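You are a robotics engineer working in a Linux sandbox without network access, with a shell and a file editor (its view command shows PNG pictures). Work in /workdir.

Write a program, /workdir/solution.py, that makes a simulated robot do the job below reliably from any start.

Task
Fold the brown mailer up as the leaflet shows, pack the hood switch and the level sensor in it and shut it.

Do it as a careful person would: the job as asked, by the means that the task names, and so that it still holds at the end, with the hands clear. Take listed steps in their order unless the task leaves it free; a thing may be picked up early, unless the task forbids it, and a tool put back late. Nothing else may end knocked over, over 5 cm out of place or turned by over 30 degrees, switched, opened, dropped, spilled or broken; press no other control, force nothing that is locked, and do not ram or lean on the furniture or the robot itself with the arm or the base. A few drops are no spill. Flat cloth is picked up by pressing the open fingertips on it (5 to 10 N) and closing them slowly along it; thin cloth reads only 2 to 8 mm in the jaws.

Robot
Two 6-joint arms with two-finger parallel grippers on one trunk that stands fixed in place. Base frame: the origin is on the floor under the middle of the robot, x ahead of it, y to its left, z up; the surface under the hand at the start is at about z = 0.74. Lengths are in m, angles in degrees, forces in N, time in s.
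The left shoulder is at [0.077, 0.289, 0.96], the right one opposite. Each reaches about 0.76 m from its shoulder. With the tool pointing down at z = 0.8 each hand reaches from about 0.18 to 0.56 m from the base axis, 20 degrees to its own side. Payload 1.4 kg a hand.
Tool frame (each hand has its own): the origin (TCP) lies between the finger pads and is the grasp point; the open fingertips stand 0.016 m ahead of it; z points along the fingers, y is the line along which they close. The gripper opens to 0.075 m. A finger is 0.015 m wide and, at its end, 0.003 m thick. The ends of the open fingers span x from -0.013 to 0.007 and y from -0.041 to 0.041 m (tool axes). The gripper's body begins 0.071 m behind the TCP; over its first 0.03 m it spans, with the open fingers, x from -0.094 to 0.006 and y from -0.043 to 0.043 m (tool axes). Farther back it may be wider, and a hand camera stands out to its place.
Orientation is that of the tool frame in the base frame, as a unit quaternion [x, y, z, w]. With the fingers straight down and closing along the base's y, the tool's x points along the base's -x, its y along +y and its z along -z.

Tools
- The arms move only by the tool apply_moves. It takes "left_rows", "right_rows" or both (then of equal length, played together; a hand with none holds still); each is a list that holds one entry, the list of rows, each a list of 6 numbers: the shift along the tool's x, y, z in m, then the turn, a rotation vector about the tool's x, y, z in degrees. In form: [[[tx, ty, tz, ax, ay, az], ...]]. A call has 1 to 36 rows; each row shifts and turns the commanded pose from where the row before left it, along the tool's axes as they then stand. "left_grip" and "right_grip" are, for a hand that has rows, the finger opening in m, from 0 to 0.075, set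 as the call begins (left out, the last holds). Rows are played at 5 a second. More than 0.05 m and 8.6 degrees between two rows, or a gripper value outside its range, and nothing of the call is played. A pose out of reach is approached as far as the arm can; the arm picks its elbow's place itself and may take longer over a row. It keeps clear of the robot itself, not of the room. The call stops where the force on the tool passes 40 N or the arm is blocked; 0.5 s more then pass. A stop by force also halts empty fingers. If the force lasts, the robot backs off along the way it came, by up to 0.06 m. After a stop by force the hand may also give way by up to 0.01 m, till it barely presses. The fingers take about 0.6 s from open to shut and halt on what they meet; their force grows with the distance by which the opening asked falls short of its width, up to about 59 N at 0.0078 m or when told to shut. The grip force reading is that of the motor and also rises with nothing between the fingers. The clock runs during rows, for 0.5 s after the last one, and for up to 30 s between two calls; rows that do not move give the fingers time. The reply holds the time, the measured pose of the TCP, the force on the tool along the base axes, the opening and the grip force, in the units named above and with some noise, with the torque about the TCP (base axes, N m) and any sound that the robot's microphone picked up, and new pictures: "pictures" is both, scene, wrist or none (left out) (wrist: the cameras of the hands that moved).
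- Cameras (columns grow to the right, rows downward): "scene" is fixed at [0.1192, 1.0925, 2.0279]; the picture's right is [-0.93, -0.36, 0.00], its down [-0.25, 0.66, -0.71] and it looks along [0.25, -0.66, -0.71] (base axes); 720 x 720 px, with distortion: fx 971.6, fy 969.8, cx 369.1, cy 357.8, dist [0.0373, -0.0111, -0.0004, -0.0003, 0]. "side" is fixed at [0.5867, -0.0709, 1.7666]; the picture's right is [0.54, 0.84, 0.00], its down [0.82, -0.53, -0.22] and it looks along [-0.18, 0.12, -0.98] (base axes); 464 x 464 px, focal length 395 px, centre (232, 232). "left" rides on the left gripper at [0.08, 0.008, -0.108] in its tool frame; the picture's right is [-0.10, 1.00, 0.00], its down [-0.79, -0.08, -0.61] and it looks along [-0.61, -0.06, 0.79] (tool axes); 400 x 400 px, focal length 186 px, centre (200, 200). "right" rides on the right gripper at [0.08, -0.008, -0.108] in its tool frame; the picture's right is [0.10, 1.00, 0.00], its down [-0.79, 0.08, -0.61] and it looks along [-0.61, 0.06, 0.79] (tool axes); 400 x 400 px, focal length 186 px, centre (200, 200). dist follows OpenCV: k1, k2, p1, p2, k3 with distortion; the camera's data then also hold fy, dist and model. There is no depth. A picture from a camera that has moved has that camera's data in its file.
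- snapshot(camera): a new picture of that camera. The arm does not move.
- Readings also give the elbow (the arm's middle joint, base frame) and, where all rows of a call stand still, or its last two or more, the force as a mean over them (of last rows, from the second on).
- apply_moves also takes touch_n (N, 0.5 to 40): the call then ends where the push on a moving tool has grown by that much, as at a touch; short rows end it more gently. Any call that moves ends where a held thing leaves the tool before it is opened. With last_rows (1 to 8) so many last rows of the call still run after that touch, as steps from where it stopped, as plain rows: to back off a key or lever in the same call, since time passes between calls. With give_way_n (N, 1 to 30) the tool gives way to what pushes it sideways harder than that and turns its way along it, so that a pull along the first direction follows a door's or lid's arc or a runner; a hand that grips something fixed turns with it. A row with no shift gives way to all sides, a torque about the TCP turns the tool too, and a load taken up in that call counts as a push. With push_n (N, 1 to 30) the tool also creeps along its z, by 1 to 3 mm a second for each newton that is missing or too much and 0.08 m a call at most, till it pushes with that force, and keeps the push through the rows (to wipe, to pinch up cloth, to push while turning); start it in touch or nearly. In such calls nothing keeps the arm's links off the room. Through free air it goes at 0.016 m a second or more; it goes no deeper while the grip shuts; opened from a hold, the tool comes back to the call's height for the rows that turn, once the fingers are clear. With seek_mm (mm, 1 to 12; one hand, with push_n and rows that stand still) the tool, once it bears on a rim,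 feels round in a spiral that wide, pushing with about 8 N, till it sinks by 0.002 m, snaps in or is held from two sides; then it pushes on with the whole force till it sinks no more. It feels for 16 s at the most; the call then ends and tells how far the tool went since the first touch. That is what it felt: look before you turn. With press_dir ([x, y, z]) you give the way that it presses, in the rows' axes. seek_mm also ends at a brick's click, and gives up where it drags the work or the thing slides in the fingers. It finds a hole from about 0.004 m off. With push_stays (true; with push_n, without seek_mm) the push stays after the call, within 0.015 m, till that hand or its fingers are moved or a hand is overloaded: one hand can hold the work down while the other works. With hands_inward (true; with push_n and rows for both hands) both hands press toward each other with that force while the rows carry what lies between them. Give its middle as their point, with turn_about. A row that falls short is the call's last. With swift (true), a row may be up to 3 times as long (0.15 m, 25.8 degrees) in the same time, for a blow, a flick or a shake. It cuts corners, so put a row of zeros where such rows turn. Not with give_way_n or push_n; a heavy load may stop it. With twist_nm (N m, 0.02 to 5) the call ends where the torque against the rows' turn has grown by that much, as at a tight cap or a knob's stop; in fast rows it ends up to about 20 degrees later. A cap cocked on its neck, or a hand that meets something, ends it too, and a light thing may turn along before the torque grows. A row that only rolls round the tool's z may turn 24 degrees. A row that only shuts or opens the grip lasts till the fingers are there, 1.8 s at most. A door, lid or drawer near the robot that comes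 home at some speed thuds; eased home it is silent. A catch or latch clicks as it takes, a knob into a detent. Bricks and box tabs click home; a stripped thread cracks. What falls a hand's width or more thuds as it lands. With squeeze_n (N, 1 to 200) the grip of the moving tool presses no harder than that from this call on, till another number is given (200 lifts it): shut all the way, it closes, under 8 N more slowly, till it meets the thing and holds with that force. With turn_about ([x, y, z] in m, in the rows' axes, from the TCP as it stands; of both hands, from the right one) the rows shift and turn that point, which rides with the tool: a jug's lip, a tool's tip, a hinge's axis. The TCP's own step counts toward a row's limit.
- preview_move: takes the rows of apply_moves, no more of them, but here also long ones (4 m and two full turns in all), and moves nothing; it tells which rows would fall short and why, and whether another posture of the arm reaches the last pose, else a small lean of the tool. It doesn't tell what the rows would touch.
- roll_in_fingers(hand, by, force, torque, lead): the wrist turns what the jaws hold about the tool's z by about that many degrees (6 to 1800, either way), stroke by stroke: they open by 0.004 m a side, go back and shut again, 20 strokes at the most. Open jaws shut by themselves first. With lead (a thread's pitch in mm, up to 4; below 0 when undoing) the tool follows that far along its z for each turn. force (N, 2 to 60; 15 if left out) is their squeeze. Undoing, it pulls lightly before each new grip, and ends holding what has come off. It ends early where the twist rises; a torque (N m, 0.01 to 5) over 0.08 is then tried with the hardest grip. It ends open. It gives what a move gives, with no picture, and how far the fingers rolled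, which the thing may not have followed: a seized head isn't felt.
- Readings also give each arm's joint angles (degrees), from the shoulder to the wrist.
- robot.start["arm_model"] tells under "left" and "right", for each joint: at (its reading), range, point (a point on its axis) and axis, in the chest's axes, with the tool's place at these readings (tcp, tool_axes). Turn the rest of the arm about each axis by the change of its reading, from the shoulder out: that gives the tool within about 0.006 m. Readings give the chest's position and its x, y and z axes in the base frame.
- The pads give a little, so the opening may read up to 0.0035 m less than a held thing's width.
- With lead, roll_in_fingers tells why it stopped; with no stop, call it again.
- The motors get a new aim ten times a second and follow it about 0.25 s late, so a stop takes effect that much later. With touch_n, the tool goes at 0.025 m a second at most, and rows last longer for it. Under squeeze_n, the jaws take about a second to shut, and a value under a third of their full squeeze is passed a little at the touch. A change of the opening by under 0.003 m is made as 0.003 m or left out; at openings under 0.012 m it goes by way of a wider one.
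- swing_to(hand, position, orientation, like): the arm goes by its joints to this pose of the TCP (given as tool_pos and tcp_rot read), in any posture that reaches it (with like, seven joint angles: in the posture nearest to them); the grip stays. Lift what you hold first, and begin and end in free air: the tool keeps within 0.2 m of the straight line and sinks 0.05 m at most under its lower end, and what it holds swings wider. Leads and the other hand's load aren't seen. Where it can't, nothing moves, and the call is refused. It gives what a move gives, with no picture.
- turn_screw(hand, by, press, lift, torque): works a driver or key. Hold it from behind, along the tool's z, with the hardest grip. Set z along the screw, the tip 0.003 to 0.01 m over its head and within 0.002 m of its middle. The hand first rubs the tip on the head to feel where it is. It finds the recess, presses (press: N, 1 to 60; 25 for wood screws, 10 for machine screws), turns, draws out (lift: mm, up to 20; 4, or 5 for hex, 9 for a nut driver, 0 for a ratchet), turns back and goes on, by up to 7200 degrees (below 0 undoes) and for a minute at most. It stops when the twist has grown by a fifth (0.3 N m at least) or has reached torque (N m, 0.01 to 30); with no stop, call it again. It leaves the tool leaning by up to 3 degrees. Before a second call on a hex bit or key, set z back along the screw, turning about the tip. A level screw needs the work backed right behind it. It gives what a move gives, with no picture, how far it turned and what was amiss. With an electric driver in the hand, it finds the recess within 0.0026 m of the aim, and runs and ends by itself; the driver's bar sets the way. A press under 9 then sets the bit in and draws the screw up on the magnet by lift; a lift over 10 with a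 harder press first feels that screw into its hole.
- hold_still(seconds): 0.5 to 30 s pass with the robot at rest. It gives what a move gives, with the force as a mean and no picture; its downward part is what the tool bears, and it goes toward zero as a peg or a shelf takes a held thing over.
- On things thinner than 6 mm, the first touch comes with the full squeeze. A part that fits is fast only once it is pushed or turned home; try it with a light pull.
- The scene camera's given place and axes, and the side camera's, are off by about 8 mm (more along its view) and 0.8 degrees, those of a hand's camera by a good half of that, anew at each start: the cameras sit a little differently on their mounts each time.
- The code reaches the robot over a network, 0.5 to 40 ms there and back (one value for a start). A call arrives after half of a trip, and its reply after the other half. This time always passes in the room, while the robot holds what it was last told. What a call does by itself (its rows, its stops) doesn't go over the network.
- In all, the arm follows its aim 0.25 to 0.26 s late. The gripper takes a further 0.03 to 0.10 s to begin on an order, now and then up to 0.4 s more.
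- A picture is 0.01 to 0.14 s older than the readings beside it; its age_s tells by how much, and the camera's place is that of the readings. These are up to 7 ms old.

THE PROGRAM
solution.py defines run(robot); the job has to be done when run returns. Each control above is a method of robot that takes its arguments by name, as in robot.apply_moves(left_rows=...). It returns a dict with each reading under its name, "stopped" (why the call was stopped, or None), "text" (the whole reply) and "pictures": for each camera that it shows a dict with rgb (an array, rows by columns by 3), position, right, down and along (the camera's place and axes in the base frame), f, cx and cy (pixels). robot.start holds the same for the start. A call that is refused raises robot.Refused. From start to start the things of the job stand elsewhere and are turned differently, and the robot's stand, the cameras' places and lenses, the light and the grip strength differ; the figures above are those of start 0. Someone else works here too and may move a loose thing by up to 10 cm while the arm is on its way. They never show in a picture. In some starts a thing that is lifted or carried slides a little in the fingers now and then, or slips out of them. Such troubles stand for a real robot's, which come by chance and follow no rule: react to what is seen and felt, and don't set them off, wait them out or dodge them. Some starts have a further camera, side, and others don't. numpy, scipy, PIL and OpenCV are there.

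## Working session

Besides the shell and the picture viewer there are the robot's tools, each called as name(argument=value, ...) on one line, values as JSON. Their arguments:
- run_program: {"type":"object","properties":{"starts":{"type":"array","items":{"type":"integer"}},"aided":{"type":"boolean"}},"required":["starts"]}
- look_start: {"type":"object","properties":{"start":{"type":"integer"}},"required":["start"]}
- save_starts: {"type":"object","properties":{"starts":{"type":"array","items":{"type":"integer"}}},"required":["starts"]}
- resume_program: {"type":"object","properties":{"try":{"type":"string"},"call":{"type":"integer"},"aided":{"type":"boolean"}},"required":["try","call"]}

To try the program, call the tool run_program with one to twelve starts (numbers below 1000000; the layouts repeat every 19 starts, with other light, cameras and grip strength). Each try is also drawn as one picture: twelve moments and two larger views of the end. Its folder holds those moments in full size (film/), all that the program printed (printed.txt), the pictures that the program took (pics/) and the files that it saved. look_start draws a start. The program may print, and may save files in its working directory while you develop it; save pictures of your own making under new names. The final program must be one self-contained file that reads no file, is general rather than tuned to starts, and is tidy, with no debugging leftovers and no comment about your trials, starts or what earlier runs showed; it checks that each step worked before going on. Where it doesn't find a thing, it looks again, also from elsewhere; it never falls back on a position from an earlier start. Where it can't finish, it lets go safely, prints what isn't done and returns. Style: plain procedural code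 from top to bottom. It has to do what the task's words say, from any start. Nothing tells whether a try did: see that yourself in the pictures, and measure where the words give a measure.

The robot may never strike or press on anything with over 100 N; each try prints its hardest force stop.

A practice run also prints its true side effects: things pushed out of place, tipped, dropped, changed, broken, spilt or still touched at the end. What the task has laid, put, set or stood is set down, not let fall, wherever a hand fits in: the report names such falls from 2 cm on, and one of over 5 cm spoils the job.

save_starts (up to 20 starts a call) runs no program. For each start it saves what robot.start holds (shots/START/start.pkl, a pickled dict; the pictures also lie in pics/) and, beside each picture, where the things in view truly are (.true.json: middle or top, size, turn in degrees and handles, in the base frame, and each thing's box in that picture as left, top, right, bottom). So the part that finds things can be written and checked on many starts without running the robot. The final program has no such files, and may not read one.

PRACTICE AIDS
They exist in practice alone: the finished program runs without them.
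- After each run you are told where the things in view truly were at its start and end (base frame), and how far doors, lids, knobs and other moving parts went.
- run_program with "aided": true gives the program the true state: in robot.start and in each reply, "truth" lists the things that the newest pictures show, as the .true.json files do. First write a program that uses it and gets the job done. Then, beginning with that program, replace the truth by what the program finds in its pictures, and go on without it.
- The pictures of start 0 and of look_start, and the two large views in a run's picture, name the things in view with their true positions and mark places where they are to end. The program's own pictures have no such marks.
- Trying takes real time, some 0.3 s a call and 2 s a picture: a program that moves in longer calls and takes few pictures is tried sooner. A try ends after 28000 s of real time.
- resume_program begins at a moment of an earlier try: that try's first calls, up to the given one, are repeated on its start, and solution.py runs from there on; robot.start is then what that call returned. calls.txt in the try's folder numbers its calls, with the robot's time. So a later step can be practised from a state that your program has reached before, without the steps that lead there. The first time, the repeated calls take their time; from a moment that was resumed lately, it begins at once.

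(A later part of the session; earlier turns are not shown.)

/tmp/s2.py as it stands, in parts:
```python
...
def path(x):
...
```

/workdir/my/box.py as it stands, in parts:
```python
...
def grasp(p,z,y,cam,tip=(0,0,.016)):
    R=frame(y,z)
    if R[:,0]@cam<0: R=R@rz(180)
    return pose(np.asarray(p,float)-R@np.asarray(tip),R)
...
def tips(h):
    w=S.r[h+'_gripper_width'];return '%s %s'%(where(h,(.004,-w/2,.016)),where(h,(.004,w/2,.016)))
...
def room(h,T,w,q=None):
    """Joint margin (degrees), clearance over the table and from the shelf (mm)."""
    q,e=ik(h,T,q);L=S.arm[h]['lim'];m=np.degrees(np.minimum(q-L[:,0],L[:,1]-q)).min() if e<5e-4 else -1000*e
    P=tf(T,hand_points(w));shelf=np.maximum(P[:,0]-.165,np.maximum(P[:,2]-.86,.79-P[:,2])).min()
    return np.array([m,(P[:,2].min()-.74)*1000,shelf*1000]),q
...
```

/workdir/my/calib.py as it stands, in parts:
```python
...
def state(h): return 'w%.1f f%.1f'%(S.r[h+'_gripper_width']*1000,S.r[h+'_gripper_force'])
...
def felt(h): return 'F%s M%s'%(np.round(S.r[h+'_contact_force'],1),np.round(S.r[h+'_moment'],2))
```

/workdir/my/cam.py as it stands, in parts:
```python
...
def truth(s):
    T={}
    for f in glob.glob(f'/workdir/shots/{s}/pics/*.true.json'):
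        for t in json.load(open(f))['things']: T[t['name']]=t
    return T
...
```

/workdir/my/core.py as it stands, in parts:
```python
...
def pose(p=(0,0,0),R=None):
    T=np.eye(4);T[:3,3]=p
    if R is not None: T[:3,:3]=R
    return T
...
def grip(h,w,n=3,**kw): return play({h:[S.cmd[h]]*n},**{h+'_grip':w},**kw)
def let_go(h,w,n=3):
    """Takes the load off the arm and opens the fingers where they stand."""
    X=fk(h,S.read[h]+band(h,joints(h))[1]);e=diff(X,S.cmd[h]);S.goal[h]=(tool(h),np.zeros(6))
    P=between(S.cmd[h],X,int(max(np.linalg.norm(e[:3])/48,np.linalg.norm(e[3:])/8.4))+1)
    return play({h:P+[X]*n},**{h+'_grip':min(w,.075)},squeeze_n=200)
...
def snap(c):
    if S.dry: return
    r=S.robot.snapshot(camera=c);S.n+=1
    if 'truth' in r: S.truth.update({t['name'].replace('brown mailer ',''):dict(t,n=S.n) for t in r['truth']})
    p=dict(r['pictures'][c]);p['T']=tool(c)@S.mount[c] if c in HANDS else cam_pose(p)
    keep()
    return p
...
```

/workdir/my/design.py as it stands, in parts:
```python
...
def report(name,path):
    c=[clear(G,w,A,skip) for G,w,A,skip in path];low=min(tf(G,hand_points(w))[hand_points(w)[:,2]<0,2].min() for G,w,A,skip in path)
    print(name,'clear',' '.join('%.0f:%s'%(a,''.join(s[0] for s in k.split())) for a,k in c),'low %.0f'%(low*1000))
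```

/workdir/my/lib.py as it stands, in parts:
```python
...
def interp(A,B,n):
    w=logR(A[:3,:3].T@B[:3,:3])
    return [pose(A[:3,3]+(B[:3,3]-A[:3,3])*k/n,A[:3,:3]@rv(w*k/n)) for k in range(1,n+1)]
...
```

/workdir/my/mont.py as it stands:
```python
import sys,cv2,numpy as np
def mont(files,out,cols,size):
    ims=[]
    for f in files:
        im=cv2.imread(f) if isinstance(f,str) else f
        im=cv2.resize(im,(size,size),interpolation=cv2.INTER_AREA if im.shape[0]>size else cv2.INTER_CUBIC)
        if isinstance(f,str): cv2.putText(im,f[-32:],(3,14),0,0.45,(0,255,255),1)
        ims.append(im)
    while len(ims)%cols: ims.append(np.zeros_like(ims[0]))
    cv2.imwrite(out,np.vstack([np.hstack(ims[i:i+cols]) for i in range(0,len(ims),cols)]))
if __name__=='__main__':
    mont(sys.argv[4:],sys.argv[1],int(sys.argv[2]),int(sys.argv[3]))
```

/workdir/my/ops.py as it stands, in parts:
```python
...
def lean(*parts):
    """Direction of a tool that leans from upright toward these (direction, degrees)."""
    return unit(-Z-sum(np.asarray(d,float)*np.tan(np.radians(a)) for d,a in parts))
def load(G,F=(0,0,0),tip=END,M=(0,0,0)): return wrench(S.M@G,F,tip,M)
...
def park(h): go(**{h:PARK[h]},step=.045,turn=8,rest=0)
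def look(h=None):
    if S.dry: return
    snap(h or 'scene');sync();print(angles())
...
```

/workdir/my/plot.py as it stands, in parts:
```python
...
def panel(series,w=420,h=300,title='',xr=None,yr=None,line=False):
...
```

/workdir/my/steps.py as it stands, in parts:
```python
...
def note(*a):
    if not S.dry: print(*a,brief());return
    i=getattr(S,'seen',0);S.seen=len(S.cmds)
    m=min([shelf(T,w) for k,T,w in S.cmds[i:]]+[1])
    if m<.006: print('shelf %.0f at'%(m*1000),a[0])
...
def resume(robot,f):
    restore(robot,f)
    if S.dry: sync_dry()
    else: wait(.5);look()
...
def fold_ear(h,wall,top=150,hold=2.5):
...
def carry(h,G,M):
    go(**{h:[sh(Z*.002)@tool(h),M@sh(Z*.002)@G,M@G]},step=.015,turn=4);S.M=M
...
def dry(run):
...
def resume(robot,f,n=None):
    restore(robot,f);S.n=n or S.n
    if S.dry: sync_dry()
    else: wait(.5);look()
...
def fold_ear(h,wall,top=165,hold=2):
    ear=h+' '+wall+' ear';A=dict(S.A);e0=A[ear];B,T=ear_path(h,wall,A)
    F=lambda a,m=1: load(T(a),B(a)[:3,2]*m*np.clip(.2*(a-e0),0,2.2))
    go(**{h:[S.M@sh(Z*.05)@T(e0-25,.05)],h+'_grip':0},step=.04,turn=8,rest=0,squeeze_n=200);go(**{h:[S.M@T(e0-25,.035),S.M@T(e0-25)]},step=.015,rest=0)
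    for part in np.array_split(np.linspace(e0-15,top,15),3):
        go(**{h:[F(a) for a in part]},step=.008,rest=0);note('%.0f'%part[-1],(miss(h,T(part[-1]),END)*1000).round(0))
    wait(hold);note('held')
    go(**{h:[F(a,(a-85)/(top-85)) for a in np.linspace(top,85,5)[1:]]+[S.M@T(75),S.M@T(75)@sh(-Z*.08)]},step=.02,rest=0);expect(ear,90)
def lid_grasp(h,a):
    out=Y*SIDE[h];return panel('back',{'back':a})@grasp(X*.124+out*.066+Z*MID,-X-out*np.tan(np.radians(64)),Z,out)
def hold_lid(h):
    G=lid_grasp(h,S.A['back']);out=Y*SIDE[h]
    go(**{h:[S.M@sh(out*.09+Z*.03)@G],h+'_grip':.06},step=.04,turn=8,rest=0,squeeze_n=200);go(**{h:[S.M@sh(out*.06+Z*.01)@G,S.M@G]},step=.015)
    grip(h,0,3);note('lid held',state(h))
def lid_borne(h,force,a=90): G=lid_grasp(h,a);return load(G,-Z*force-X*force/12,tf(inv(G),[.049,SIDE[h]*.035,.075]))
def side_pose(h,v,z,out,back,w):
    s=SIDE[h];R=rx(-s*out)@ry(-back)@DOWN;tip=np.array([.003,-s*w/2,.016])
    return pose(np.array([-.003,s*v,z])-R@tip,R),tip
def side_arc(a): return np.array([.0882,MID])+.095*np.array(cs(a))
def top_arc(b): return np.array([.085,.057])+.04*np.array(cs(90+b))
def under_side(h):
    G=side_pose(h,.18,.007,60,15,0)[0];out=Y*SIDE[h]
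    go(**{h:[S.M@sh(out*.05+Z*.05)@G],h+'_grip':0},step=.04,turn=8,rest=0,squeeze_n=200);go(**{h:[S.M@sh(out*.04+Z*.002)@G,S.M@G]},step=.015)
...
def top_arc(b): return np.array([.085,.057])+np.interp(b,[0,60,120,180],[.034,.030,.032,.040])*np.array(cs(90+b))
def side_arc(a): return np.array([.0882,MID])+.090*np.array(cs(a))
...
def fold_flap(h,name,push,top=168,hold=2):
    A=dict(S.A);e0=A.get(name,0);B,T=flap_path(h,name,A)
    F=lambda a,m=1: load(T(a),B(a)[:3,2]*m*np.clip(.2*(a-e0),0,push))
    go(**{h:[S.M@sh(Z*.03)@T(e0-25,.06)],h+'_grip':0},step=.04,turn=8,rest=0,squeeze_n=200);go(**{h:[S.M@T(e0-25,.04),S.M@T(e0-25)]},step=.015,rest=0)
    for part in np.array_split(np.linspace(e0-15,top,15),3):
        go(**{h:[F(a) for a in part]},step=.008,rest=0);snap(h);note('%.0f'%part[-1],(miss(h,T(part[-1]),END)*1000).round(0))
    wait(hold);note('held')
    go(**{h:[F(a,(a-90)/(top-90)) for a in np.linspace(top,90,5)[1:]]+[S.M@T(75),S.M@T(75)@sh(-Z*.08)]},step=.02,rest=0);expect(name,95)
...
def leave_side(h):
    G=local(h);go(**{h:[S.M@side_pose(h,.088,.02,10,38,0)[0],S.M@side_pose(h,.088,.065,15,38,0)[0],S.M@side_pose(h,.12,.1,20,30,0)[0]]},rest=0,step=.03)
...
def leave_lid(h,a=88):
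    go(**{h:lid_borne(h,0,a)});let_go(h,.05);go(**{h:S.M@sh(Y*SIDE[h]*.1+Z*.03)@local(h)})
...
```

```bash
cd /workdir; cat >> my/steps.py <<'E'
def roll_side(h):
    s=SIDE[h]
    def F(p,out,back,w,f,a): G,tip=side_pose(h,*p,out,back,w);return load(G,np.array([0,-s*cs(a)[1],cs(a)[0]])*f,tip)
    def rep(t): snap(h);note(t,tips(h),state(h))
    for part,w in(((15,30,45),0),((65,78,90),.052)):
        go(**{h:[F(side_arc(a),np.interp(a,[20,90],[60,30]),np.interp(a,[10,60],[15,38]),w,1,a) for a in part],h+'_grip':w},step=.012,rest=0)
    for part in((15,30,45,60,75,90),(105,120)):
        go(**{h:[F(top_arc(b),max(0,30-b/3),38,.052,2.5,min(180,90+b)) for b in part]},step=.008,rest=0);rep('b%d'%part[-1])
    for b,w in((140,.038),(155,.028)):
        go(**{h:[F(top_arc(b)-[.005*max(0,b-120)/60,0],0,38,w,2.5,180)],h+'_grip':w},step=.008,rest=2);rep('b%d'%b)
    n=S.clicks
    for w,z in((.024,.012),(.020,.008),(.0165,.005),(.013,.004),(.0095,.004)):
        G,tip=side_pose(h,.0895-w,z,0,38,w);go(**{h:load(G,-Z*6,tip),h+'_grip':w},rest=3);rep(w)
        if S.clicks>n: break
def wrap_side(h):
    o='left' if h=='right' else 'right';G=lid_grasp(o,S.A['back']-4)
    go(**{o:[S.M@G,S.M@sh(Z*.025)@G]},step=.01);note('lifted')
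    under_side(h);note('under',tips(h))
    go(**{o:[S.M@G,lid_borne(o,3),lid_borne(o,18,92)]},step=.01);look(o)
    roll_side(h)
E
cat > solution.py <<'E'
import sys; sys.path.insert(0,'/workdir/my')
from steps import *
def run(robot):
    resume(robot,'063_start13/st/146.pkl');h='left';o='right';S.hide='rt ri rw lw rfe rbe ro'.split();S.clicks=0
    fold_ear(h,'front');look(h)
    if S.A['left front ear']<80: return
    wrap_side(h)
    if S.clicks or S.dry: let_go(h,.04);leave_side(h);look(h)
if __name__=='__main__':
    dry(run)
E
python solution.py
```

```text
left margins [132.  67.  19.  45.  27.  35.] shelf 42
right margins [158.  80.  61.  69.  26.  56.] shelf 129
hands 81 (row 60/98) wrists 326
```

resume_program(try="063_start13", call=146, aided=true)

```text
start 13: the program ran to its end; ended at 287 s after 35 calls; force stops 0; side effects: returns box is still touched; returns box lid is still touched; returns box right dust is still touched; returns box left inner is still touched; picture: runs/064_start13/film.png
truly, at the start (base frame, m): brown mailer middle [0.34, -0.037, 0.741], turned -93.0 degrees; hood switch middle [0.396, 0.359, 0.748], turned -58.0 degrees; brown mailer inside top [0.344, -0.037, 0.743], turned -93.0 degrees; level sensor middle [0.442, -0.24, 0.748], turned -94.0 degrees; brown mailer right wall top middle [0.332, -0.184, 0.741], turned to -0.0 degrees (shut 90.0, open 0.0); brown mailer right outer wall middle [0.334, -0.153, 0.741], turned to -0.0 degrees (shut 90.0, open 0.0); brown mailer right inner wall middle [0.331, -0.214, 0.741], turned to -0.0 degrees (shut 90.0, open 0.0); brown mailer right back ear middle [0.409, -0.147, 0.741], turned to 0.0 degrees (shut 90.0, open 0.0); brown mailer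 right front ear middle [0.259, -0.139, 0.741], turned to -0.0 degrees (shut 90.0, open 0.0); brown mailer right lid wing middle [0.486, -0.142, 0.741], turned to 0.0 degrees (shut 90.0, open 0.0); brown mailer back wall middle [0.417, -0.041, 0.741], turned to -0.0 degrees (shut 90.0, open 0.0); brown mailer left front ear middle [0.271, 0.073, 0.741], turned to -0.0 degrees (shut 90.0, open 0.0); brown mailer front wall middle [0.264, -0.033, 0.741], turned to 0.0 degrees (shut 90.0, open 0.0); brown mailer left outer wall middle [0.346, 0.079, 0.741], turned to -0.0 degrees (shut 90.0, open 0.0); brown mailer left wall top middle [0.348, 0.11, 0.741], turned to -0.0 degrees (shut 90.0, open 0.0); brown mailer left inner wall middle [0.349, 0.139, 0.741], turned to -0.0 degrees (shut 90.0, open 0.0)
truly, at the end (base frame, m): brown mailer middle [0.408, -0.02, 0.741], turned -94.0 degrees; hood switch middle [0.396, 0.359, 0.748], turned -58.0 degrees; brown mailer inside top [0.412, -0.02, 0.743], turned -94.0 degrees; level sensor middle [0.362, -0.448, 0.748], turned -95.0 degrees; brown mailer left outer wall middle [0.414, 0.068, 0.769], turned to 89.9 degrees (shut 90.0, open 0.0); brown mailer left inner wall middle [0.413, 0.062, 0.772], turned to 107.7 degrees (shut 90.0, open 0.0); brown mailer left front ear middle [0.383, 0.067, 0.77], turned to 89.5 degrees (shut 90.0, open 0.0); brown mailer right lid wing middle [0.448, -0.12, 0.844], turned to -0.1 degrees (shut 90.0, open 0.0); brown mailer left wall top middle [0.414, 0.065, 0.798], turned to 72.4 degrees (shut 90.0, open 0.0); brown mailer left back ear middle [0.441, 0.063, 0.767], turned to 89.5 degrees (shut 90.0, open 0.0); brown mailer right back ear middle [0.453, -0.129, 0.768], turned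 to -10.6 degrees (shut 90.0, open 0.0); brown mailer lid middle [0.454, -0.023, 0.844], turned to 0.6 degrees (shut 90.0, open 0.0); brown mailer back wall middle [0.456, -0.023, 0.769], turned to 91.4 degrees (shut 90.0, open 0.0); brown mailer front wall middle [0.356, -0.017, 0.769], turned to 83.2 degrees (shut 90.0, open 0.0); brown mailer right outer wall middle [0.401, -0.136, 0.742], turned to 1.0 degrees (shut 90.0, open 0.0); brown mailer left lid wing middle [0.469, 0.071, 0.844], turned to -28.0 degrees (shut 90.0, open 0.0)
truly, parts that move: brown mailer right wall top turns from 90 (shut) to 0 (open) degrees: -0 at the start, -0 to 0.8 on the way, 0.8 at the end; brown mailer right outer wall turns from 90 (shut) to 0 (open) degrees: -0 at the start, -0 to 1.3 on the way, 1 at the end; brown mailer right inner wall turns from 90 (shut) to 0 (open) degrees: -0 at the start, -0 to -0 on the way, -0 at the end; brown mailer right back ear turns from 90 (shut) to 0 (open) degrees: 0 at the start, -10.6 to 0 on the way, -10.6 at the end; brown mailer right front ear turns from 90 (shut) to 0 (open) degrees: -0 at the start, -36.5 to -0 on the way, -35.1 at the end; brown mailer right lid wing turns from 90 (shut) to 0 (open) degrees: 0 at the start, -2.5 to 0.9 on the way, -0.1 at the end; brown mailer back wall turns from 90 (shut) to 0 (open) degrees: -0 at the start, -0 to 93.1 on the way, 91.4 at the end; brown mailer left front ear turns from 90 (shut) to 0 (open) degrees: -0 at the start, -36.5 to 172 on the way, 89.5 at the end
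#148 M[408, -14, 742],-93.0,t0 F=94? B=90 lfe=5 rfe=-36? lbe=96 rbe=-11 lt=1 li=1 ro=1 rt=1 lid=-1 lw=-28 rw=-1
40 [-11.  -0.  -6.] 0 F=94? B=90 lfe=48 lbe=96 lt=1 li=1 lid=-1
102 [-1.  2. -2.] 0 F=91 B=90 lfe=106 lbe=96 lt=1 li=1 lid=-1
165 [5. 0. 0.] 0 F=85 B=90 lfe=171 lbe=98 lt=1 li=1 lid=-1
held 0 F=83 B=90 lfe=172 lbe=97 lt=1 li=1 lid=-1
#156 M[407, -14, 742],-93.0,t0 F=83? B=90 lfe=96 rfe=-36? lbe=96 rbe=-11 lt=1 li=1 ro=1 rt=1 lid=-1 lw=-28 rw=-0
lifted 8 F=83? B=78 lfe=96 lbe=96 lt=1 li=1 lid=-1
under [ -3.8 182.9   2.7] [ -3.8 182.9   2.7] 9 F=83? B=78 lfe=96 lbe=96 lo=2 lt=2 li=2 lid=-1
#161 M[408, -20, 741],-94.0,t0 F=83? B=93 lfe=96 rfe=-35 lbe=96 rbe=-11 lo=7 lt=4 li=3 ro=1 rt=1 lid=-2 lw=-28? rw=-1
b90 [-3.5 53.7 56.9] [ -2.9 105.2  56.3] w51.5 f0.3 0 F=83 B=92 lfe=96 lbe=96 lo=90 lt=66 li=33
b120 [-0.9 55.2 40.3] [ -0.7 106.7  40.3] w51.5 f0.2 0 F=83 B=92 lfe=96 lbe=96 lo=90 lt=68 li=58
b140 [-3.2 57.2 23.7] [-3.2 95.  23.5] w37.8 f0.2 0 F=83 B=92 lfe=89 lbe=94 lo=88 lt=79 li=67
b155 [-3.8 64.  14.6] [-3.8 91.7 14.7] w27.7 f0.6 0 F=83 B=91 lfe=89 lbe=91 lo=88 lt=85 li=74
0.024 [-4.7 66.7  7.8] [-4.6 90.8  8. ] w24.1 f2.1 0 F=83 B=91 lfe=89 lbe=90 lo=89 lt=88 li=77
0.02 [-7.3 71.8  3. ] [-7.3 92.   3. ] w20.2 f0.0 0 F=83 B=91 lfe=90 lbe=90 lo=89 lt=75 li=95 lid=0
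0.0165 [-6.9 74.9  3.1] [-6.9 90.7  3.1] w15.8 f46.5 0 F=83 B=91 lfe=91 lbe=92 lo=90 lt=70 li=103 lid=1
0.013 [-7.  81.2  2.6] [-7.  94.2  2.9] w13.0 f0.0 0 F=83 B=91 lfe=90 lbe=90 lo=90 lt=72 li=108 lid=1
0.0095 [-7.  80.7  2.7] [-7.  90.8  2.9] w10.1 f0.1 0 F=83 B=91 lfe=90 lbe=90 lo=90 lt=72 li=108 lid=1
```

```bash
cd /workdir/runs; for r in 053 054 055 058 059 060; do echo == $r; cat $r*/printed.txt | sed -E 's/ (rfe|rbe|ro|rt|ri|lid|lw|rw)=[-0-9?]+//g' | cut -c1-130 | grep -v "^#" | head -16; done
```

```text
== 053
45 [ -3.6 149.3  66.4] [ -3.6 149.3  66.4] w0.0 f38.7 1 F=77? B=86 lfe=94 lbe=94 lo=45 lt=7 li=6
90 [-3.4 82.9 94.6] [ -2.7 127.3  67.8] w51.8 f0.1 0 F=77? B=86 lfe=94 lbe=94 lo=91 lt=7 li=6
b45 [-2.9 57.2 81.1] [ -2.  106.9  66.6] w51.8 f0.0 0 F=77? B=85 lfe=94 lbe=104 lo=91 lt=43 li=13
b90 [-3.1 50.5 56.9] [ -2.8 102.3  56.1] w51.8 f0.0 0 F=77 B=85 lfe=95 lbe=101 lo=91 lt=65 li=33
b120 [-1.8 52.5 39.9] [ -1.5 104.3  39.2] w51.8 f0.6 0 F=77 B=85 lfe=94 lbe=94 lo=90 lt=73 li=53
b140 [-2.5 55.7 29.6] [-2.6 91.3 29. ] w35.6 f0.1 0 F=77 B=85 lfe=89 lbe=93 lo=88 lt=73 li=69
b160 [ 0.4 66.  23.2] [ 0.2 90.8 23.1] w24.8 f0.6 0 F=77 B=85 lfe=89 lbe=91 lo=89 lt=67 li=91
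b180 [ 0.3 80.4 20.5] [ 0.2 89.  20.5] w8.6 f37.3 0 F=77 B=85 lfe=90 lbe=90 lo=90 lt=68 li=112
ight_gripper_force: 54.2
right_joint angles: [14.0, 34.5, 0.0, 114.1, 7.9, 29.7, -59.5]
right_elbow: [0.2249, -0.2589, 1.177]
left joints allow a turn about the tool's z of: [160.0, -80.0]
chest position: [-0.0005, -0.0001, 0.96]
chest axes: [[1.0, 0.0, 0.0005], [0.0, 1.0, 0.0], [-0.0005, 0.0, 1.0]]
== 054
8 [ 2.3 80.6 19.9] [ 2.4 89.2 19.9] w8.6 f36.7 F[-2.4 -1.3 14.6] M[-0.24  0.09  0.02] [] 0 F=78 B=85 lfe=90 lbe=90 lo=90 lt=68 li=
16 [-0.  81.7 18.5] [ 0.  90.3 18.6] w8.6 f36.1 F[-4.4  5.1 17.3] M[-0.44 -0.31 -0.07] [] 0 F=79 B=85 lfe=90 lbe=90 lo=90 lt=68 li
STOPPED 296 None ["left hand out of reach, approached as far as the arm can: row 2 (row 2: the arm would meet the robot's body; sh
Traceback (most recent call last):
  File "solution.py", line 9, in run
    go(left=load(G,-Z*f),left_grip=0,squeeze_n=sq,rest=3);rep(f)
    ~~^^^^^^^^^^^^^^^^^^^^^^^^^^^^^^^^^^^^^^^^^^^^^^^^^^^
  File "/workdir/my/core.py", line 134, in go
    return play({h:v+[v[-1]]*rest for h,v in P.items()},**kw)
  File "/workdir/my/core.py", line 109, in play
    if 'out of reach' in r['text']: raise Stuck('reach')
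                                    ^^^^^^^^^^^^^^^^^^^^
== 055
open [ 3.5 78.5 20.8] [ 3.5 90.7 20.9] w12.2 f3.0 [] 0 F=78 B=85 lfe=90 lbe=90? lo=90 lt=65 li=110
back [ 2.1 75.6 20.2] [ 2.3 87.5 20.1] w11.9 f1.9 [] 0 F=78 B=92 lfe=90 lbe=90? lo=90 lt=65 li=110
loose [ 1.1 77.2 20.3] [ 1.2 85.8 20.3] w8.6 f25.3 [] 0 F=78 B=92 lfe=90 lbe=90? lo=90 lt=65 li=115
down [-1.6 78.9 17.7] [-1.5 87.5 17.8] w8.6 f26.2 [] 0 F=79 B=92 lfe=90 lbe=90? lo=90 lt=65 li=115
lid free [-1.7 78.9 17.8] [-1.6 87.5 17.9] w8.6 f25.7 [] 0 F=79 B=89 lfe=90 lbe=90? lo=90 lt=65 li=115
front [ 7.4 95.7 17.3] [  6.8 104.7  17.7] w9.0 f27.5 [] 0 F=82 B=89 lfe=90 lbe=90? lo=90 lt=66 li=114
front [10.6 99.1 17.4] [  9.8 108.   17.7] w9.0 f28.6 [] 0 F=89 B=89 lfe=90 lbe=90? lo=90 lt=67 li=113
open [ 8.  95.  15.9] [  7.2 110.1  16.6] w15.1 f7.9 [] 2 F=91 B=79 lfe=90 lbe=90? lo=90 lt=61 li=116
loose [ 14.3 105.3  31.1] [ 13.5 115.   31.8] w9.7 f21.8 [] 6 F=92 B=79 lfe=90 lbe=90? lo=90 lt=60 li=120
STOPPED 314 None ["left hand out of reach, approached as far as the arm can: row 5 (row 5: the arm would meet the robot's body; sh
Traceback (most recent call last):
  File "solution.py", line 18, in run
== 058
STOPPED 361 None ['right hand out of reach, approached as far as the arm can: row 1 (row 1: the arm would meet the other arm; shor
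Traceback (most recent call last):
  File "solution.py", line 5, in run
    go(right=S.M@sh(Z*.08)@local('right'));park('right')
    ~~^^^^^^^^^^^^^^^^^^^^^^^^^^^^^^^^^^^^
  File "/workdir/my/core.py", line 141, in go
    return play({h:v+[v[-1]]*rest for h,v in P.items()},**kw)
  File "/workdir/my/core.py", line 116, in play
    if 'out of reach' in r['text']: raise Stuck('reach')
                                    ^^^^^^^^^^^^^^^^^^^^
core.Stuck: reach
== 059
0.016 [45.5 48.6 66.4] [45.1 64.3 64.6] w15.8 f2.2 12 F=88 B=88 lo=89 lt=59 li=110
0.013 [44.8 51.8 62.5] [44.5 62.9 61.3] w11.2 f2.5 13 F=88 B=88 lo=90 lt=61 li=115
0.0095 [44.7 53.9 62.7] [44.3 66.8 61.3] w13.0 f2.0 18 F=88 B=88 lo=90 lt=60 li=113
Traceback (most recent call last):
  File "solution.py", line 9, in run
    hold_lid('right');go(right=lid_borne('right',14,87));look('right')
    ~~~~~~~~^^^^^^^^^
  File "/workdir/my/steps.py", line 148, in hold_lid
    go(**{h:[S.M@sh(out*.09+Z*.03)@G],h+'_grip':.06},step=.04,turn=8,rest=0,squeeze_n=200);go(**{h:[S.M@sh(out*.06+Z*.01)@G,S.M@G]
    ~~^^^^^^^^^^^^^^^^^^^^^^^^^^^^^^^^^^^^^^^^^^^^^^^^^^^^^^^^^^^^^^^^^^^^^^^^^^^^^^^^^^^^
  File "/workdir/my/core.py", line 140, in go
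    P={h:aims(h,t if isinstance(t,list) else [t],step,turn) for h,t in(('left',left),('right',right)) if t is not None}
== 060
0.016 [-7.2 75.5  2.7] [-7.2 91.   2.8] w15.5 f0.1 0 F=88 B=88 lo=90 lt=62 li=111
0.013 [-6.5 78.3  2.8] [-6.5 89.5  2.9] w11.2 f3.6 0 F=88 B=88 lo=90 lt=63 li=114
SLIP 368 stopped in row 3 (left hand): the 
0.0095 [-5.1 79.6  3.1] [-5.1 89.7  3.1] w10.1 f2.5 0 F=88 B=88 lo=90 lt=64 li=115
lid held w0.0 f42.2 43 F=88 B=88 lt=49
Traceback (most recent call last):
  File "solution.py", line 11, in run
    fold_flap('left','tuck',3.5,170,5);look('left')
    ~~~~~~~~~^^^^^^^^^^^^^^^^^^^^^^^^^
  File "/workdir/my/steps.py", line 204, in fold_flap
    go(**{h:[S.M@sh(Z*.03)@T(e0-25,.06)],h+'_grip':0},step=.04,turn=8,rest=0,squeeze_n=200);go(**{h:[S.M@T(e0-25,.04),S.M@T(e0-25)
    ~~^^^^^^^^^^^^^^^^^^^^^^^^^^^^^^^^^^^^^^^^^^^^^^^^^^^^^^^^^^^^^^^^^^^^^^^^^^^^^^^^^^^^^
```

```bash
cd /workdir/runs/064_start13; ls pics | grep png | tr '\n' ' '; python ../../my/mont.py /workdir/my/a.png 3 400 $(ls pics/*left.png | tail -9)
```

```text
180_left.png 183_scene.png 192_left.png 197_right.png 202_left.png 204_left.png 206_left.png 208_left.png 210_left.png 212_left.png 214_left.png 216_left.png 218_left.png 
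```

View /workdir/my/a.png

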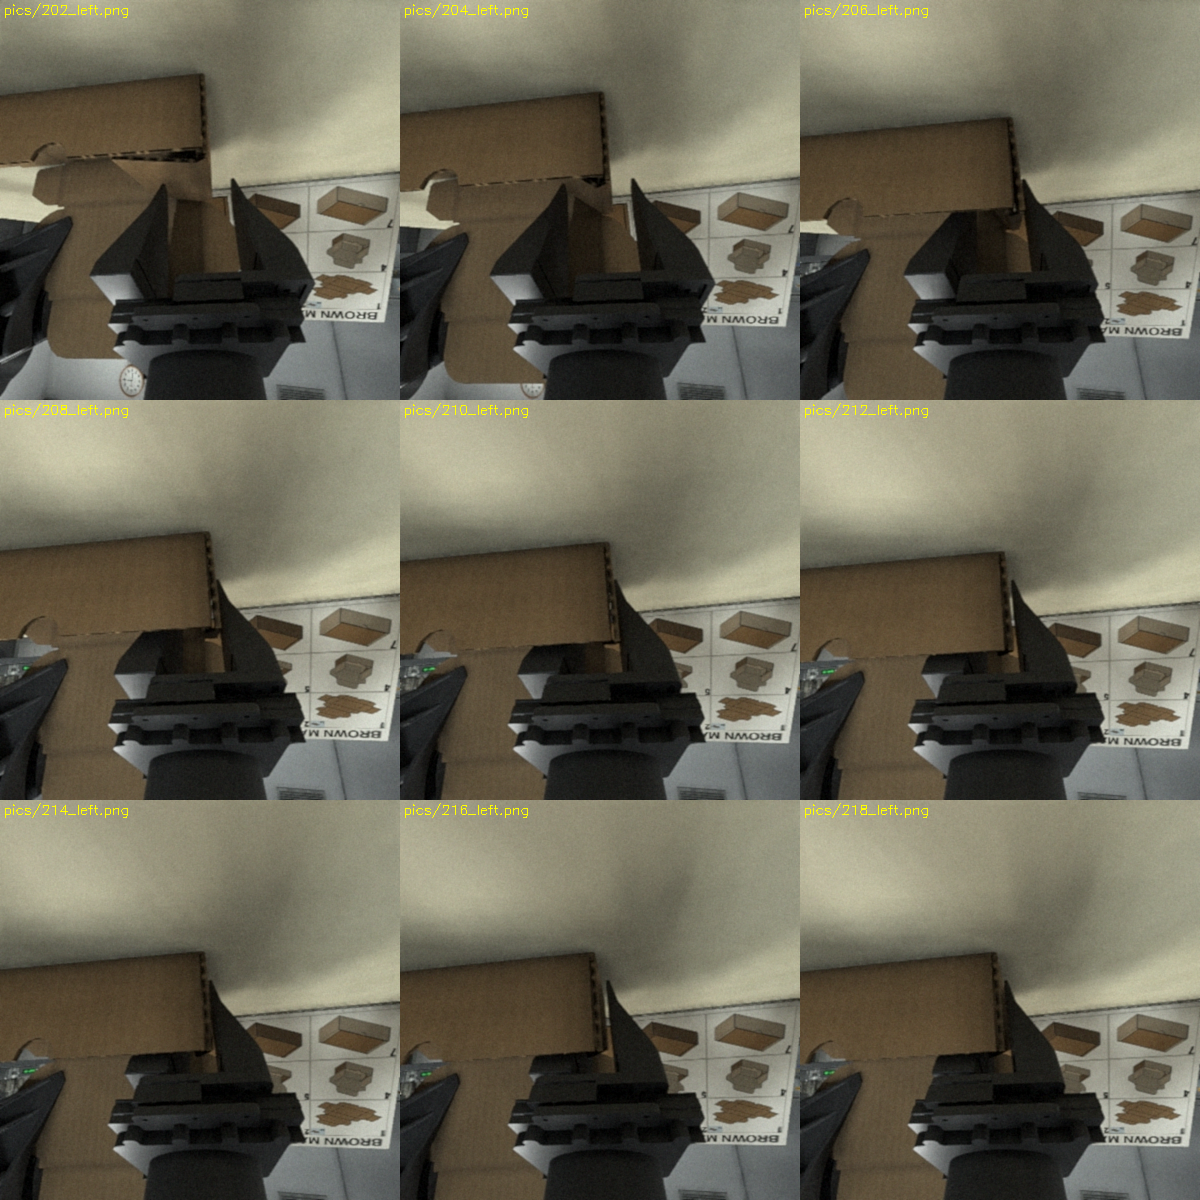

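```bash
cd /workdir; ls runs/064_start13/st | sort -n | tail -1; tail -2 runs/064_start13/calls.txt | cut -c1-100; cat > solution.py <<'E'
import sys; sys.path.insert(0,'/workdir/my')
from steps import *
def run(robot):
    resume(robot,'064_start13/st/181.pkl');h='left';o='right';S.hide='rt ri rw lw rfe rbe ro lfe lbe lid'.split();S.clicks=0
    def F(z,f=0,v=.0847): G,tip=side_pose(h,v,z,0,38,0);return load(G,-Z*f,tip)
    def rep(t): snap(h);note(t,tips(h),state(h),felt(h))
    for sq in(8,14):
        go(left=F(.008),left_grip=.016,squeeze_n=200);rep('open')
        go(left=F(.026),step=.008);rep('up')
        grip(h,0,4,squeeze_n=sq);rep('shut')
        for z,f in((.022,6),(.018,12),(.012,16)):
            go(left=F(z,f),step=.004);rep(f)
            if S.clicks: return
        let_go(h,.016)
if __name__=='__main__':
    dry(run)
E
python solution.py
```

```text
181.pkl
180 287.2 s apply_moves
181 287.2 s snapshot
left margins [132.  84.  53.  81.  66.  88.] shelf 28
hands 999 (row 0/1) wrists 999
```

resume_program(try="064_start13", call=181, aided=true)

```text
start 13: the program ran to its end; ended at 295 s after 12 calls; force stops 0; side effects: returns box lid is still touched; returns box right dust is still touched; returns box left side is still touched; returns box left inner is still touched; picture: runs/065_start13/film.png
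truly, at the start (base frame, m): brown mailer middle [0.34, -0.037, 0.741], turned -93.0 degrees; hood switch middle [0.396, 0.359, 0.748], turned -58.0 degrees; brown mailer inside top [0.344, -0.037, 0.743], turned -93.0 degrees; level sensor middle [0.442, -0.24, 0.748], turned -94.0 degrees; brown mailer right wall top middle [0.332, -0.184, 0.741], turned to -0.0 degrees (shut 90.0, open 0.0); brown mailer right outer wall middle [0.334, -0.153, 0.741], turned to -0.0 degrees (shut 90.0, open 0.0); brown mailer right inner wall middle [0.331, -0.214, 0.741], turned to -0.0 degrees (shut 90.0, open 0.0); brown mailer right back ear middle [0.409, -0.147, 0.741], turned to 0.0 degrees (shut 90.0, open 0.0); brown mailer right front ear middle [0.259, -0.139, 0.741], turned to -0.0 degrees (shut 90.0, open 0.0); brown mailer right lid wing middle [0.486, -0.142, 0.741], turned to 0.0 degrees (shut 90.0, open 0.0); brown mailer back wall middle [0.417, -0.041, 0.741], turned to -0.0 degrees (shut 90.0, open 0.0); brown mailer left front ear middle [0.271, 0.073, 0.741], turned to -0.0 degrees (shut 90.0, open 0.0); brown mailer front wall middle [0.264, -0.033, 0.741], turned to 0.0 degrees (shut 90.0, open 0.0); brown mailer left outer wall middle [0.346, 0.079, 0.741], turned to -0.0 degrees (shut 90.0, open 0.0); brown mailer left wall top middle [0.348, 0.11, 0.741], turned to -0.0 degrees (shut 90.0, open 0.0); brown mailer left inner wall middle [0.349, 0.139, 0.741], turned to -0.0 degrees (shut 90.0, open 0.0)
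truly, at the end (base frame, m): brown mailer middle [0.408, -0.02, 0.741], turned -94.0 degrees; hood switch middle [0.396, 0.359, 0.748], turned -58.0 degrees; brown mailer inside top [0.412, -0.02, 0.743], turned -94.0 degrees; level sensor middle [0.362, -0.448, 0.748], turned -95.0 degrees; brown mailer left inner wall middle [0.414, 0.062, 0.771], turned to 98.9 degrees (shut 90.0, open 0.0); brown mailer left outer wall middle [0.414, 0.068, 0.769], turned to 90.0 degrees (shut 90.0, open 0.0); brown mailer left front ear middle [0.385, 0.067, 0.768], turned to 89.5 degrees (shut 90.0, open 0.0); brown mailer left wall top middle [0.414, 0.065, 0.797], turned to 81.5 degrees (shut 90.0, open 0.0); brown mailer right lid wing middle [0.448, -0.12, 0.844], turned to -0.1 degrees (shut 90.0, open 0.0); brown mailer left back ear middle [0.441, 0.063, 0.767], turned to 89.5 degrees (shut 90.0, open 0.0); brown mailer right back ear middle [0.453, -0.129, 0.768], turned to -10.6 degrees (shut 90.0, open 0.0); brown mailer lid middle [0.454, -0.023, 0.844], turned to 0.7 degrees (shut 90.0, open 0.0); brown mailer back wall middle [0.456, -0.023, 0.769], turned to 91.4 degrees (shut 90.0, open 0.0); brown mailer front wall middle [0.358, -0.017, 0.769], turned to 88.3 degrees (shut 90.0, open 0.0); brown mailer left lid wing middle [0.469, 0.071, 0.844], turned to -27.9 degrees (shut 90.0, open 0.0); brown mailer right outer wall middle [0.401, -0.136, 0.742], turned to 1.0 degrees (shut 90.0, open 0.0)
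truly, parts that move: brown mailer right wall top turns from 90 (shut) to 0 (open) degrees: -0 at the start, -0 to 0.8 on the way, 0.8 at the end; brown mailer right outer wall turns from 90 (shut) to 0 (open) degrees: -0 at the start, -0 to 1 on the way, 1 at the end; brown mailer right inner wall turns from 90 (shut) to 0 (open) degrees: -0 at the start, -0 to -0 on the way, -0 at the end; brown mailer right back ear turns from 90 (shut) to 0 (open) degrees: 0 at the start, -10.6 to 0 on the way, -10.6 at the end; brown mailer right front ear turns from 90 (shut) to 0 (open) degrees: -0 at the start, -36.5 to -0 on the way, -35.1 at the end; brown mailer right lid wing turns from 90 (shut) to 0 (open) degrees: 0 at the start, -1.4 to 0 on the way, -0.1 at the end; brown mailer back wall turns from 90 (shut) to 0 (open) degrees: -0 at the start, -0 to 93.1 on the way, 91.4 at the end; brown mailer left front ear turns from 90 (shut) to 0 (open) degrees: -0 at the start, -0 to 172 on the way, 89.5 at the end
#183 M[408, -20, 741],-94.0,t0 F=83 B=91 lfe=90 rfe=-35? lbe=90 rbe=-11 lo=90 lt=72 li=108 ro=1 rt=1? lid=1 lw=-28
open [-5.9 79.5  4.5] [-5.8 95.3  4.6] w15.8 f0.2 F[ 2.4 -2.4 -4.1] M[0.16 0.   0.02] 0 F=83 B=91 lo=90 lt=73 li=106
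up [-0.9 75.9 27. ] [-0.9 91.7 27. ] w15.8 f0.0 F[ 0.8  1.  -4.4] M[-0.13 -0.04 -0.15] 0 F=83 B=91 lo=90 lt=73 li=106
shut [-1.  80.9 27.3] [-1.1 90.3 27.4] w9.4 f6.8 F[ 2.   0.4 -0.3] M[-0.12 -0.06 -0.08] 0 F=83 B=91 lo=90 lt=73 li=107
6 [-1.7 80.2 25.2] [-1.7 89.6 25.2] w9.4 f7.8 F[-0.6  0.1 13.3] M[ 0.07  0.07 -0.06] 0 F=83 B=91 lo=90 lt=75 li=105
SOUND 192 heard click
12 [-3.6 80.3 14.1] [-3.6 89.7 14.1] w9.4 f8.4 F[ 1.1 -1.3 14.2] M[ 0.05  0.   -0.01] 0 F=88 B=91 lo=90 lt=82 li=99
```

```bash
cd /workdir; cat >> my/steps.py <<'E'
def roll_side(h):
    s=SIDE[h]
    def F(p,out,back,w,f,a): G,tip=side_pose(h,*p,out,back,w);return load(G,np.array([0,-s*cs(a)[1],cs(a)[0]])*f,tip)
    def rep(t): snap(h);note(t,tips(h),state(h))
    for part,w in(((15,30,45),0),((65,78,90),.052)):
        go(**{h:[F(side_arc(a),np.interp(a,[20,90],[60,30]),np.interp(a,[10,60],[15,38]),w,1,a) for a in part],h+'_grip':w},step=.012,rest=0)
    go(**{h:[F(top_arc(b),max(0,30-b/3),38,.052,2.5,min(180,90+b)) for b in range(15,121,15)]},step=.008,rest=0);rep('b120')
    for w,z in((.038,.028),(.028,.022),(.019,.022),(.0105,.025)):
        go(**{h:F((.0905-w,z),0,38,w,1.5,180),h+'_grip':w},step=.008,rest=2);rep(w)
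    n=S.clicks
    for sq in(9,14,20):
        grip(h,0,2,squeeze_n=sq);rep('shut')
        go(**{h:[F((.0847,z),0,38,0,f,180) for z,f in((.022,sq*.7),(.016,sq*1.4),(.010,sq*1.4))]},step=.004);rep('slid')
        if S.clicks>n or S.dry: break
        let_go(h,.016);go(**{h:F((.083,.026),0,38,0,0,0)},step=.008)
E
cat > solution.py <<'E'
import sys; sys.path.insert(0,'/workdir/my')
from steps import *
def run(robot):
    resume(robot,'065_start13/st/193.pkl');h='left';o='right';S.hide='lt li rw lw lfe lbe lo'.split();S.clicks=0
    let_go(h,.03);leave_side(h);leave_lid(o);look(h)
    h,o=o,h
    hold_lid(o);carry(o,lid_grasp(o,88),pose([.40,.01,S.M[2,3]],rz(2)));go(left=lid_borne(o,12,89));look(h)
    fold_ear(h,'front');look(h)
    if S.A['right front ear']<80: return
    fold_ear(h,'back');look(h)
    wrap_side(h)
    if S.clicks or S.dry: let_go(h,.03);leave_side(h);leave_lid(o);look(h)
if __name__=='__main__':
    dry(run)
E
python solution.py
```

```text
left margins [135.  77.  46.  39.  24.  25.] shelf 56
right margins [131.  62.  12.  38.  23.  24.] shelf 22
hands 77 (row 223/274) wrists 317
```

resume_program(try="065_start13", call=193, aided=true)

```text
start 13: the program ran to its end; ended at 385 s after 60 calls; force stops 0; side effects: none; picture: runs/066_start13/film.png
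truly, at the start (base frame, m): brown mailer middle [0.34, -0.037, 0.741], turned -93.0 degrees; hood switch middle [0.396, 0.359, 0.748], turned -58.0 degrees; brown mailer inside top [0.344, -0.037, 0.743], turned -93.0 degrees; level sensor middle [0.442, -0.24, 0.748], turned -94.0 degrees; brown mailer right wall top middle [0.332, -0.184, 0.741], turned to -0.0 degrees (shut 90.0, open 0.0); brown mailer right outer wall middle [0.334, -0.153, 0.741], turned to -0.0 degrees (shut 90.0, open 0.0); brown mailer right inner wall middle [0.331, -0.214, 0.741], turned to -0.0 degrees (shut 90.0, open 0.0); brown mailer right back ear middle [0.409, -0.147, 0.741], turned to 0.0 degrees (shut 90.0, open 0.0); brown mailer right front ear middle [0.259, -0.139, 0.741], turned to -0.0 degrees (shut 90.0, open 0.0); brown mailer right lid wing middle [0.486, -0.142, 0.741], turned to 0.0 degrees (shut 90.0, open 0.0); brown mailer back wall middle [0.417, -0.041, 0.741], turned to -0.0 degrees (shut 90.0, open 0.0); brown mailer left front ear middle [0.271, 0.073, 0.741], turned to -0.0 degrees (shut 90.0, open 0.0); brown mailer front wall middle [0.264, -0.033, 0.741], turned to 0.0 degrees (shut 90.0, open 0.0); brown mailer left outer wall middle [0.346, 0.079, 0.741], turned to -0.0 degrees (shut 90.0, open 0.0); brown mailer left wall top middle [0.348, 0.11, 0.741], turned to -0.0 degrees (shut 90.0, open 0.0); brown mailer left inner wall middle [0.349, 0.139, 0.741], turned to -0.0 degrees (shut 90.0, open 0.0)
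truly, at the end (base frame, m): brown mailer middle [0.399, 0.018, 0.741], turned -86.0 degrees; hood switch middle [0.396, 0.359, 0.748], turned -58.0 degrees; brown mailer inside top [0.403, 0.018, 0.743], turned -86.0 degrees; level sensor middle [0.362, -0.448, 0.748], turned -95.0 degrees; brown mailer right lid wing middle [0.454, -0.075, 0.844], turned to -1.4 degrees (shut 90.0, open 0.0); brown mailer right wall top middle [0.405, -0.067, 0.797], turned to 80.8 degrees (shut 90.0, open 0.0); brown mailer left lid wing middle [0.444, 0.118, 0.844], turned to -10.6 degrees (shut 90.0, open 0.0); brown mailer right outer wall middle [0.405, -0.07, 0.769], turned to 89.6 degrees (shut 90.0, open 0.0); brown mailer right inner wall middle [0.404, -0.063, 0.771], turned to 98.3 degrees (shut 90.0, open 0.0); brown mailer right front ear middle [0.377, -0.069, 0.768], turned to 89.4 degrees (shut 90.0, open 0.0); brown mailer right back ear middle [0.432, -0.065, 0.767], turned to 89.4 degrees (shut 90.0, open 0.0); brown mailer left wall top middle [0.393, 0.103, 0.797], turned to 80.7 degrees (shut 90.0, open 0.0); brown mailer left outer wall middle [0.393, 0.106, 0.769], turned to 89.6 degrees (shut 90.0, open 0.0); brown mailer left inner wall middle [0.393, 0.099, 0.771], turned to 98.5 degrees (shut 90.0, open 0.0); brown mailer lid middle [0.447, 0.021, 0.844], turned to -1.0 degrees (shut 90.0, open 0.0); brown mailer tuck flap middle [0.447, 0.021, 0.915], turned to 0.0 degrees (shut 90.0, open 0.0)
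truly, parts that move: brown mailer right wall top turns from 90 (shut) to 0 (open) degrees: -0 at the start, -0 to 99 on the way, 80.8 at the end; brown mailer right outer wall turns from 90 (shut) to 0 (open) degrees: -0 at the start, -0 to 90.5 on the way, 89.6 at the end; brown mailer right inner wall turns from 90 (shut) to 0 (open) degrees: -0 at the start, -0 to 109.9 on the way, 98.3 at the end; brown mailer right back ear turns from 90 (shut) to 0 (open) degrees: 0 at the start, -12.1 to 170.8 on the way, 89.4 at the end; brown mailer right front ear turns from 90 (shut) to 0 (open) degrees: -0 at the start, -35.1 to 156.1 on the way, 89.4 at the end; brown mailer right lid wing turns from 90 (shut) to 0 (open) degrees: 0 at the start, -1.5 to 0.1 on the way, -1.4 at the end; brown mailer back wall turns from 90 (shut) to 0 (open) degrees: -0 at the start, -0 to 91.4 on the way, 90.8 at the end; brown mailer left front ear turns from 90 (shut) to 0 (open) degrees: -0 at the start, -0 to 89.7 on the way, 89.4 at the end
#195 M[408, -20, 741],-94.0,t0 F=88 B=91 lfe=90 rfe=-35? lbe=90? rbe=-11 lo=90 lt=82 li=99 ro=1 rt=1 lid=1 lw=-28
#201 M[407, -22, 741],-94.0,t0 F=88? B=91? lfe=89 rfe=-35? lbe=90? rbe=-11 lo=90 lt=81 li=98 ro=1 rt=1 lw=-28
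lid held w2.2 f53.9 0 F=88? B=91 rfe=-35? rbe=-11 ro=1? rt=1
#207 M[400, 16, 741],-88.0,t0 F=89 B=91 lfe=89 rfe=-35? lbe=90? rbe=-11? lo=90 lt=81 li=98 ro=1? rt=1 lid=-2 lw=-4
11 [-18.   1.  -8.] 0 F=89? B=91 rfe=34 rbe=-11 ro=0 rt=1 lid=-2
88 [-2. -2. -1.] 0 F=89? B=91 rfe=92 rbe=-11 ro=0 rt=1 lid=-2
165 [-6.  7. -4.] 0 F=89 B=91 rfe=149 rbe=-11 ro=0 rt=1 lid=-2
held 0 F=89 B=90 rfe=156 rbe=-11 ro=0 rt=1 lid=-2
#215 M[400, 16, 742],-88.0,t0 F=89? B=90 lfe=89 rfe=88 lbe=90? rbe=-11? lo=90 lt=81 li=98 ro=0 rt=1 lid=-2 lw=-3 rw=-2
29 [ 9. -1.  4.] 0 F=89? B=90? rfe=88 rbe=44 ro=0 rt=1 lid=-2
97 [ 2. -3. -2.] 0 F=89? B=90? rfe=88 rbe=102 ro=0 rt=1 lid=-2
165 [-2.  1. -1.] 1 F=89? B=90 rfe=88 rbe=171 ro=0 rt=1 lid=-1
held 1 F=89? B=90 rfe=88 rbe=171 ro=0 rt=1 lid=-1
#223 M[401, 16, 742],-87.0,t1 F=89? B=90 lfe=89 rfe=88 lbe=90? rbe=171? lo=90 lt=81 li=98 ro=0 rt=1 lid=-1 lw=-3 rw=-2
lifted 4 F=89? B=90 rfe=88 rbe=96 ro=0 rt=1 lid=-1
under [  -5.3 -178.1    6.1] [  -5.3 -178.1    6.1] 4 F=89? B=90 rfe=88 rbe=96? ro=0 rt=1 lid=-1
#228 M[401, 17, 742],-86.0,t0 F=89? B=91 lfe=89? rfe=88 lbe=90? rbe=96 lo=90 lt=81 li=98 ro=9 rt=5 ri=4 lw=-3 rw=-2?
b120 [   0.3 -106.7   40.6] [  0.6 -54.1  41.3] w52.6 f0.4 0 F=89 B=91? rfe=89 rbe=94 ro=88 rt=98 ri=23 lid=1
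0.038 [  2.5 -91.8  31.6] [  3.1 -54.   31.7] w37.8 f0.4 0 F=89 B=91? rfe=89 rbe=93 ro=88 rt=98 ri=36 lid=1
SLIP 235 stopped in row 4 (right hand): the
0.028 [  3.2 -90.9  25.6] [  3.5 -62.8  25.8] w28.1 f0.9 0 F=89 B=91? rfe=91 rbe=92 ro=90 rt=99 ri=50 lid=1
SLIP 238 stopped in row 4 (right hand): the
0.019 [  0.2 -91.2  25.1] [  0.3 -72.5  25.5] w18.7 f0.7 0 F=89 B=91? rfe=89 rbe=89 ro=89 rt=77 ri=89 lid=2
SLIP 241 stopped in row 3 (right hand): the
0.0105 [ -5.5 -90.2  23.3] [ -5.6 -79.4  23.3] w10.8 f2.6 0 F=89 B=91? rfe=89 rbe=90 ro=90 rt=70 ri=107 lid=2
shut [ -5.6 -89.8  23.4] [ -5.6 -80.8  23.4] w9.0 f18.6 0 F=89 B=91? rfe=90 rbe=90 ro=90 rt=70 ri=110 lid=2
SOUND 246 heard click
slid [ -7.2 -90.7  17.2] [ -7.2 -81.7  17.1] w9.0 f19.5 0 F=89 B=91? rfe=90 rbe=90 ro=90 rt=81 ri=100 lid=2
#253 M[399, 18, 741],-86.0,t0 F=89? B=91? lfe=89? rfe=89 lbe=90? rbe=89 lo=90 lt=81 li=98 ro=90 rt=81 ri=98 lid=-1 lw=-11 rw=-1
```

```bash
cd /workdir; cat >> my/steps.py <<'E'
def pack(h,name,v,width):
    t=S.truth[name];p=np.r_[t['centre'][:2],.7445];along=np.r_[cs(t['yaw']),0];tip=(.002,0,.014)
    C=[grasp(p+d*.004,lean((d,38)),np.cross(Z,d),d,tip)@sh([0,0,0]) for d in(along,-along)];C=[sh(-2*d*.004)@G for G,d in zip(C,(along,-along))]
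    m=[room(h,G,.07)[0] for G in C];G=C[int(m[1][0]>m[0][0])]
    if S.dry: print(np.round(m))
    go(**{h:sh(Z*.07)@G,h+'_grip':.072},step=.045,turn=8,squeeze_n=200,rest=0);snap(h);go(**{h:G},step=.015)
    grip(h,0,n=5,squeeze_n=25);note(state(h))
    H=S.M@grasp([.010,v,.0078],lean((-X,38)),Y,-X,tip)
    go(**{h:[sh(Z*.09)@G,sh(Z*.085-S.M[:3,0]*.02+S.M[:3,1]*SIDE[h]*.16)@H,sh(Z*.08-S.M[:3,0]*.008)@H]},step=.03,rest=0);snap(h);go(**{h:H},step=.012);note(state(h),tips(h))
    let_go(h,width+.012,2);go(**{h:sh(Z*.09-S.M[:3,0]*.008)@H},rest=0)
def front_grasp(h): out=Y*SIDE[h];return panel('front',{'front':89})@grasp(-X*.080+out*.04+Z*MID,X-out*np.tan(np.radians(45)),Z,out)
def front_borne(h,f): G=front_grasp(h);return load(G,-Z*f,tf(inv(G),[-.03,SIDE[h]*.03,0]))
def hold_front(h):
    G=front_grasp(h)
    if S.dry: report('front',[(sh(Z*z)@G,.03,S.A,()) for z in(0,.02,.04)])
    go(**{h:[S.M@sh(Z*.04+Y*SIDE[h]*.05-X*.03)@G,S.M@sh(Z*.04)@G],h+'_grip':.03},step=.04,turn=8,rest=0,squeeze_n=200);go(**{h:S.M@G},step=.012)
    grip(h,0,2);go(**{h:front_borne(h,16)});note('held',state(h))
def leave_front(h):
    G=front_grasp(h);go(**{h:front_borne(h,0)});let_go(h,.025);go(**{h:[S.M@sh(Z*.04)@G,S.M@sh(Z*.06+Y*SIDE[h]*.1-X*.02)@G]},rest=0)
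E
cat > solution.py <<'E'
import sys; sys.path.insert(0,'/workdir/my')
from steps import *
def run(robot):
    resume(robot,'066_start13/st/253.pkl');h='left';o='right';S.hide='lt li lfe lbe lo rfe rbe ro rt ri'.split();S.clicks=0
    park('left')
    pack('right','level sensor',-.028,.048);look('right');park('right')
    pack('left','hood switch',.030,.036);look('left');park('left')
    hold_lid(o);go(right=lid_borne(o,14,90));look(o)
    fold_flap(h,'tuck',5,172,5);look(h)
    fold_flap(h,'left wing',3);look(h);park(h)
    leave_lid(o);look(o)
    hold_front(h);look(o)
    fold_flap(o,'right wing',3);look(o)
    leave_front(h);look(h)
if __name__=='__main__':
    dry(run)
E
python solution.py
```

```text
[[-35.  10. 131.]
 [ 39.  10. 132.]]
[[-37.  10. 159.]
 [ 41.  10. 127.]]
front clear 3:lt 6:t 6:t low 40
left margins [126.  75.  24.  24.  29.  39.] shelf 47
right margins [127.  66.  33.  24.  24.  22.] shelf 59
hands 85 (row 215/412) wrists 384
```

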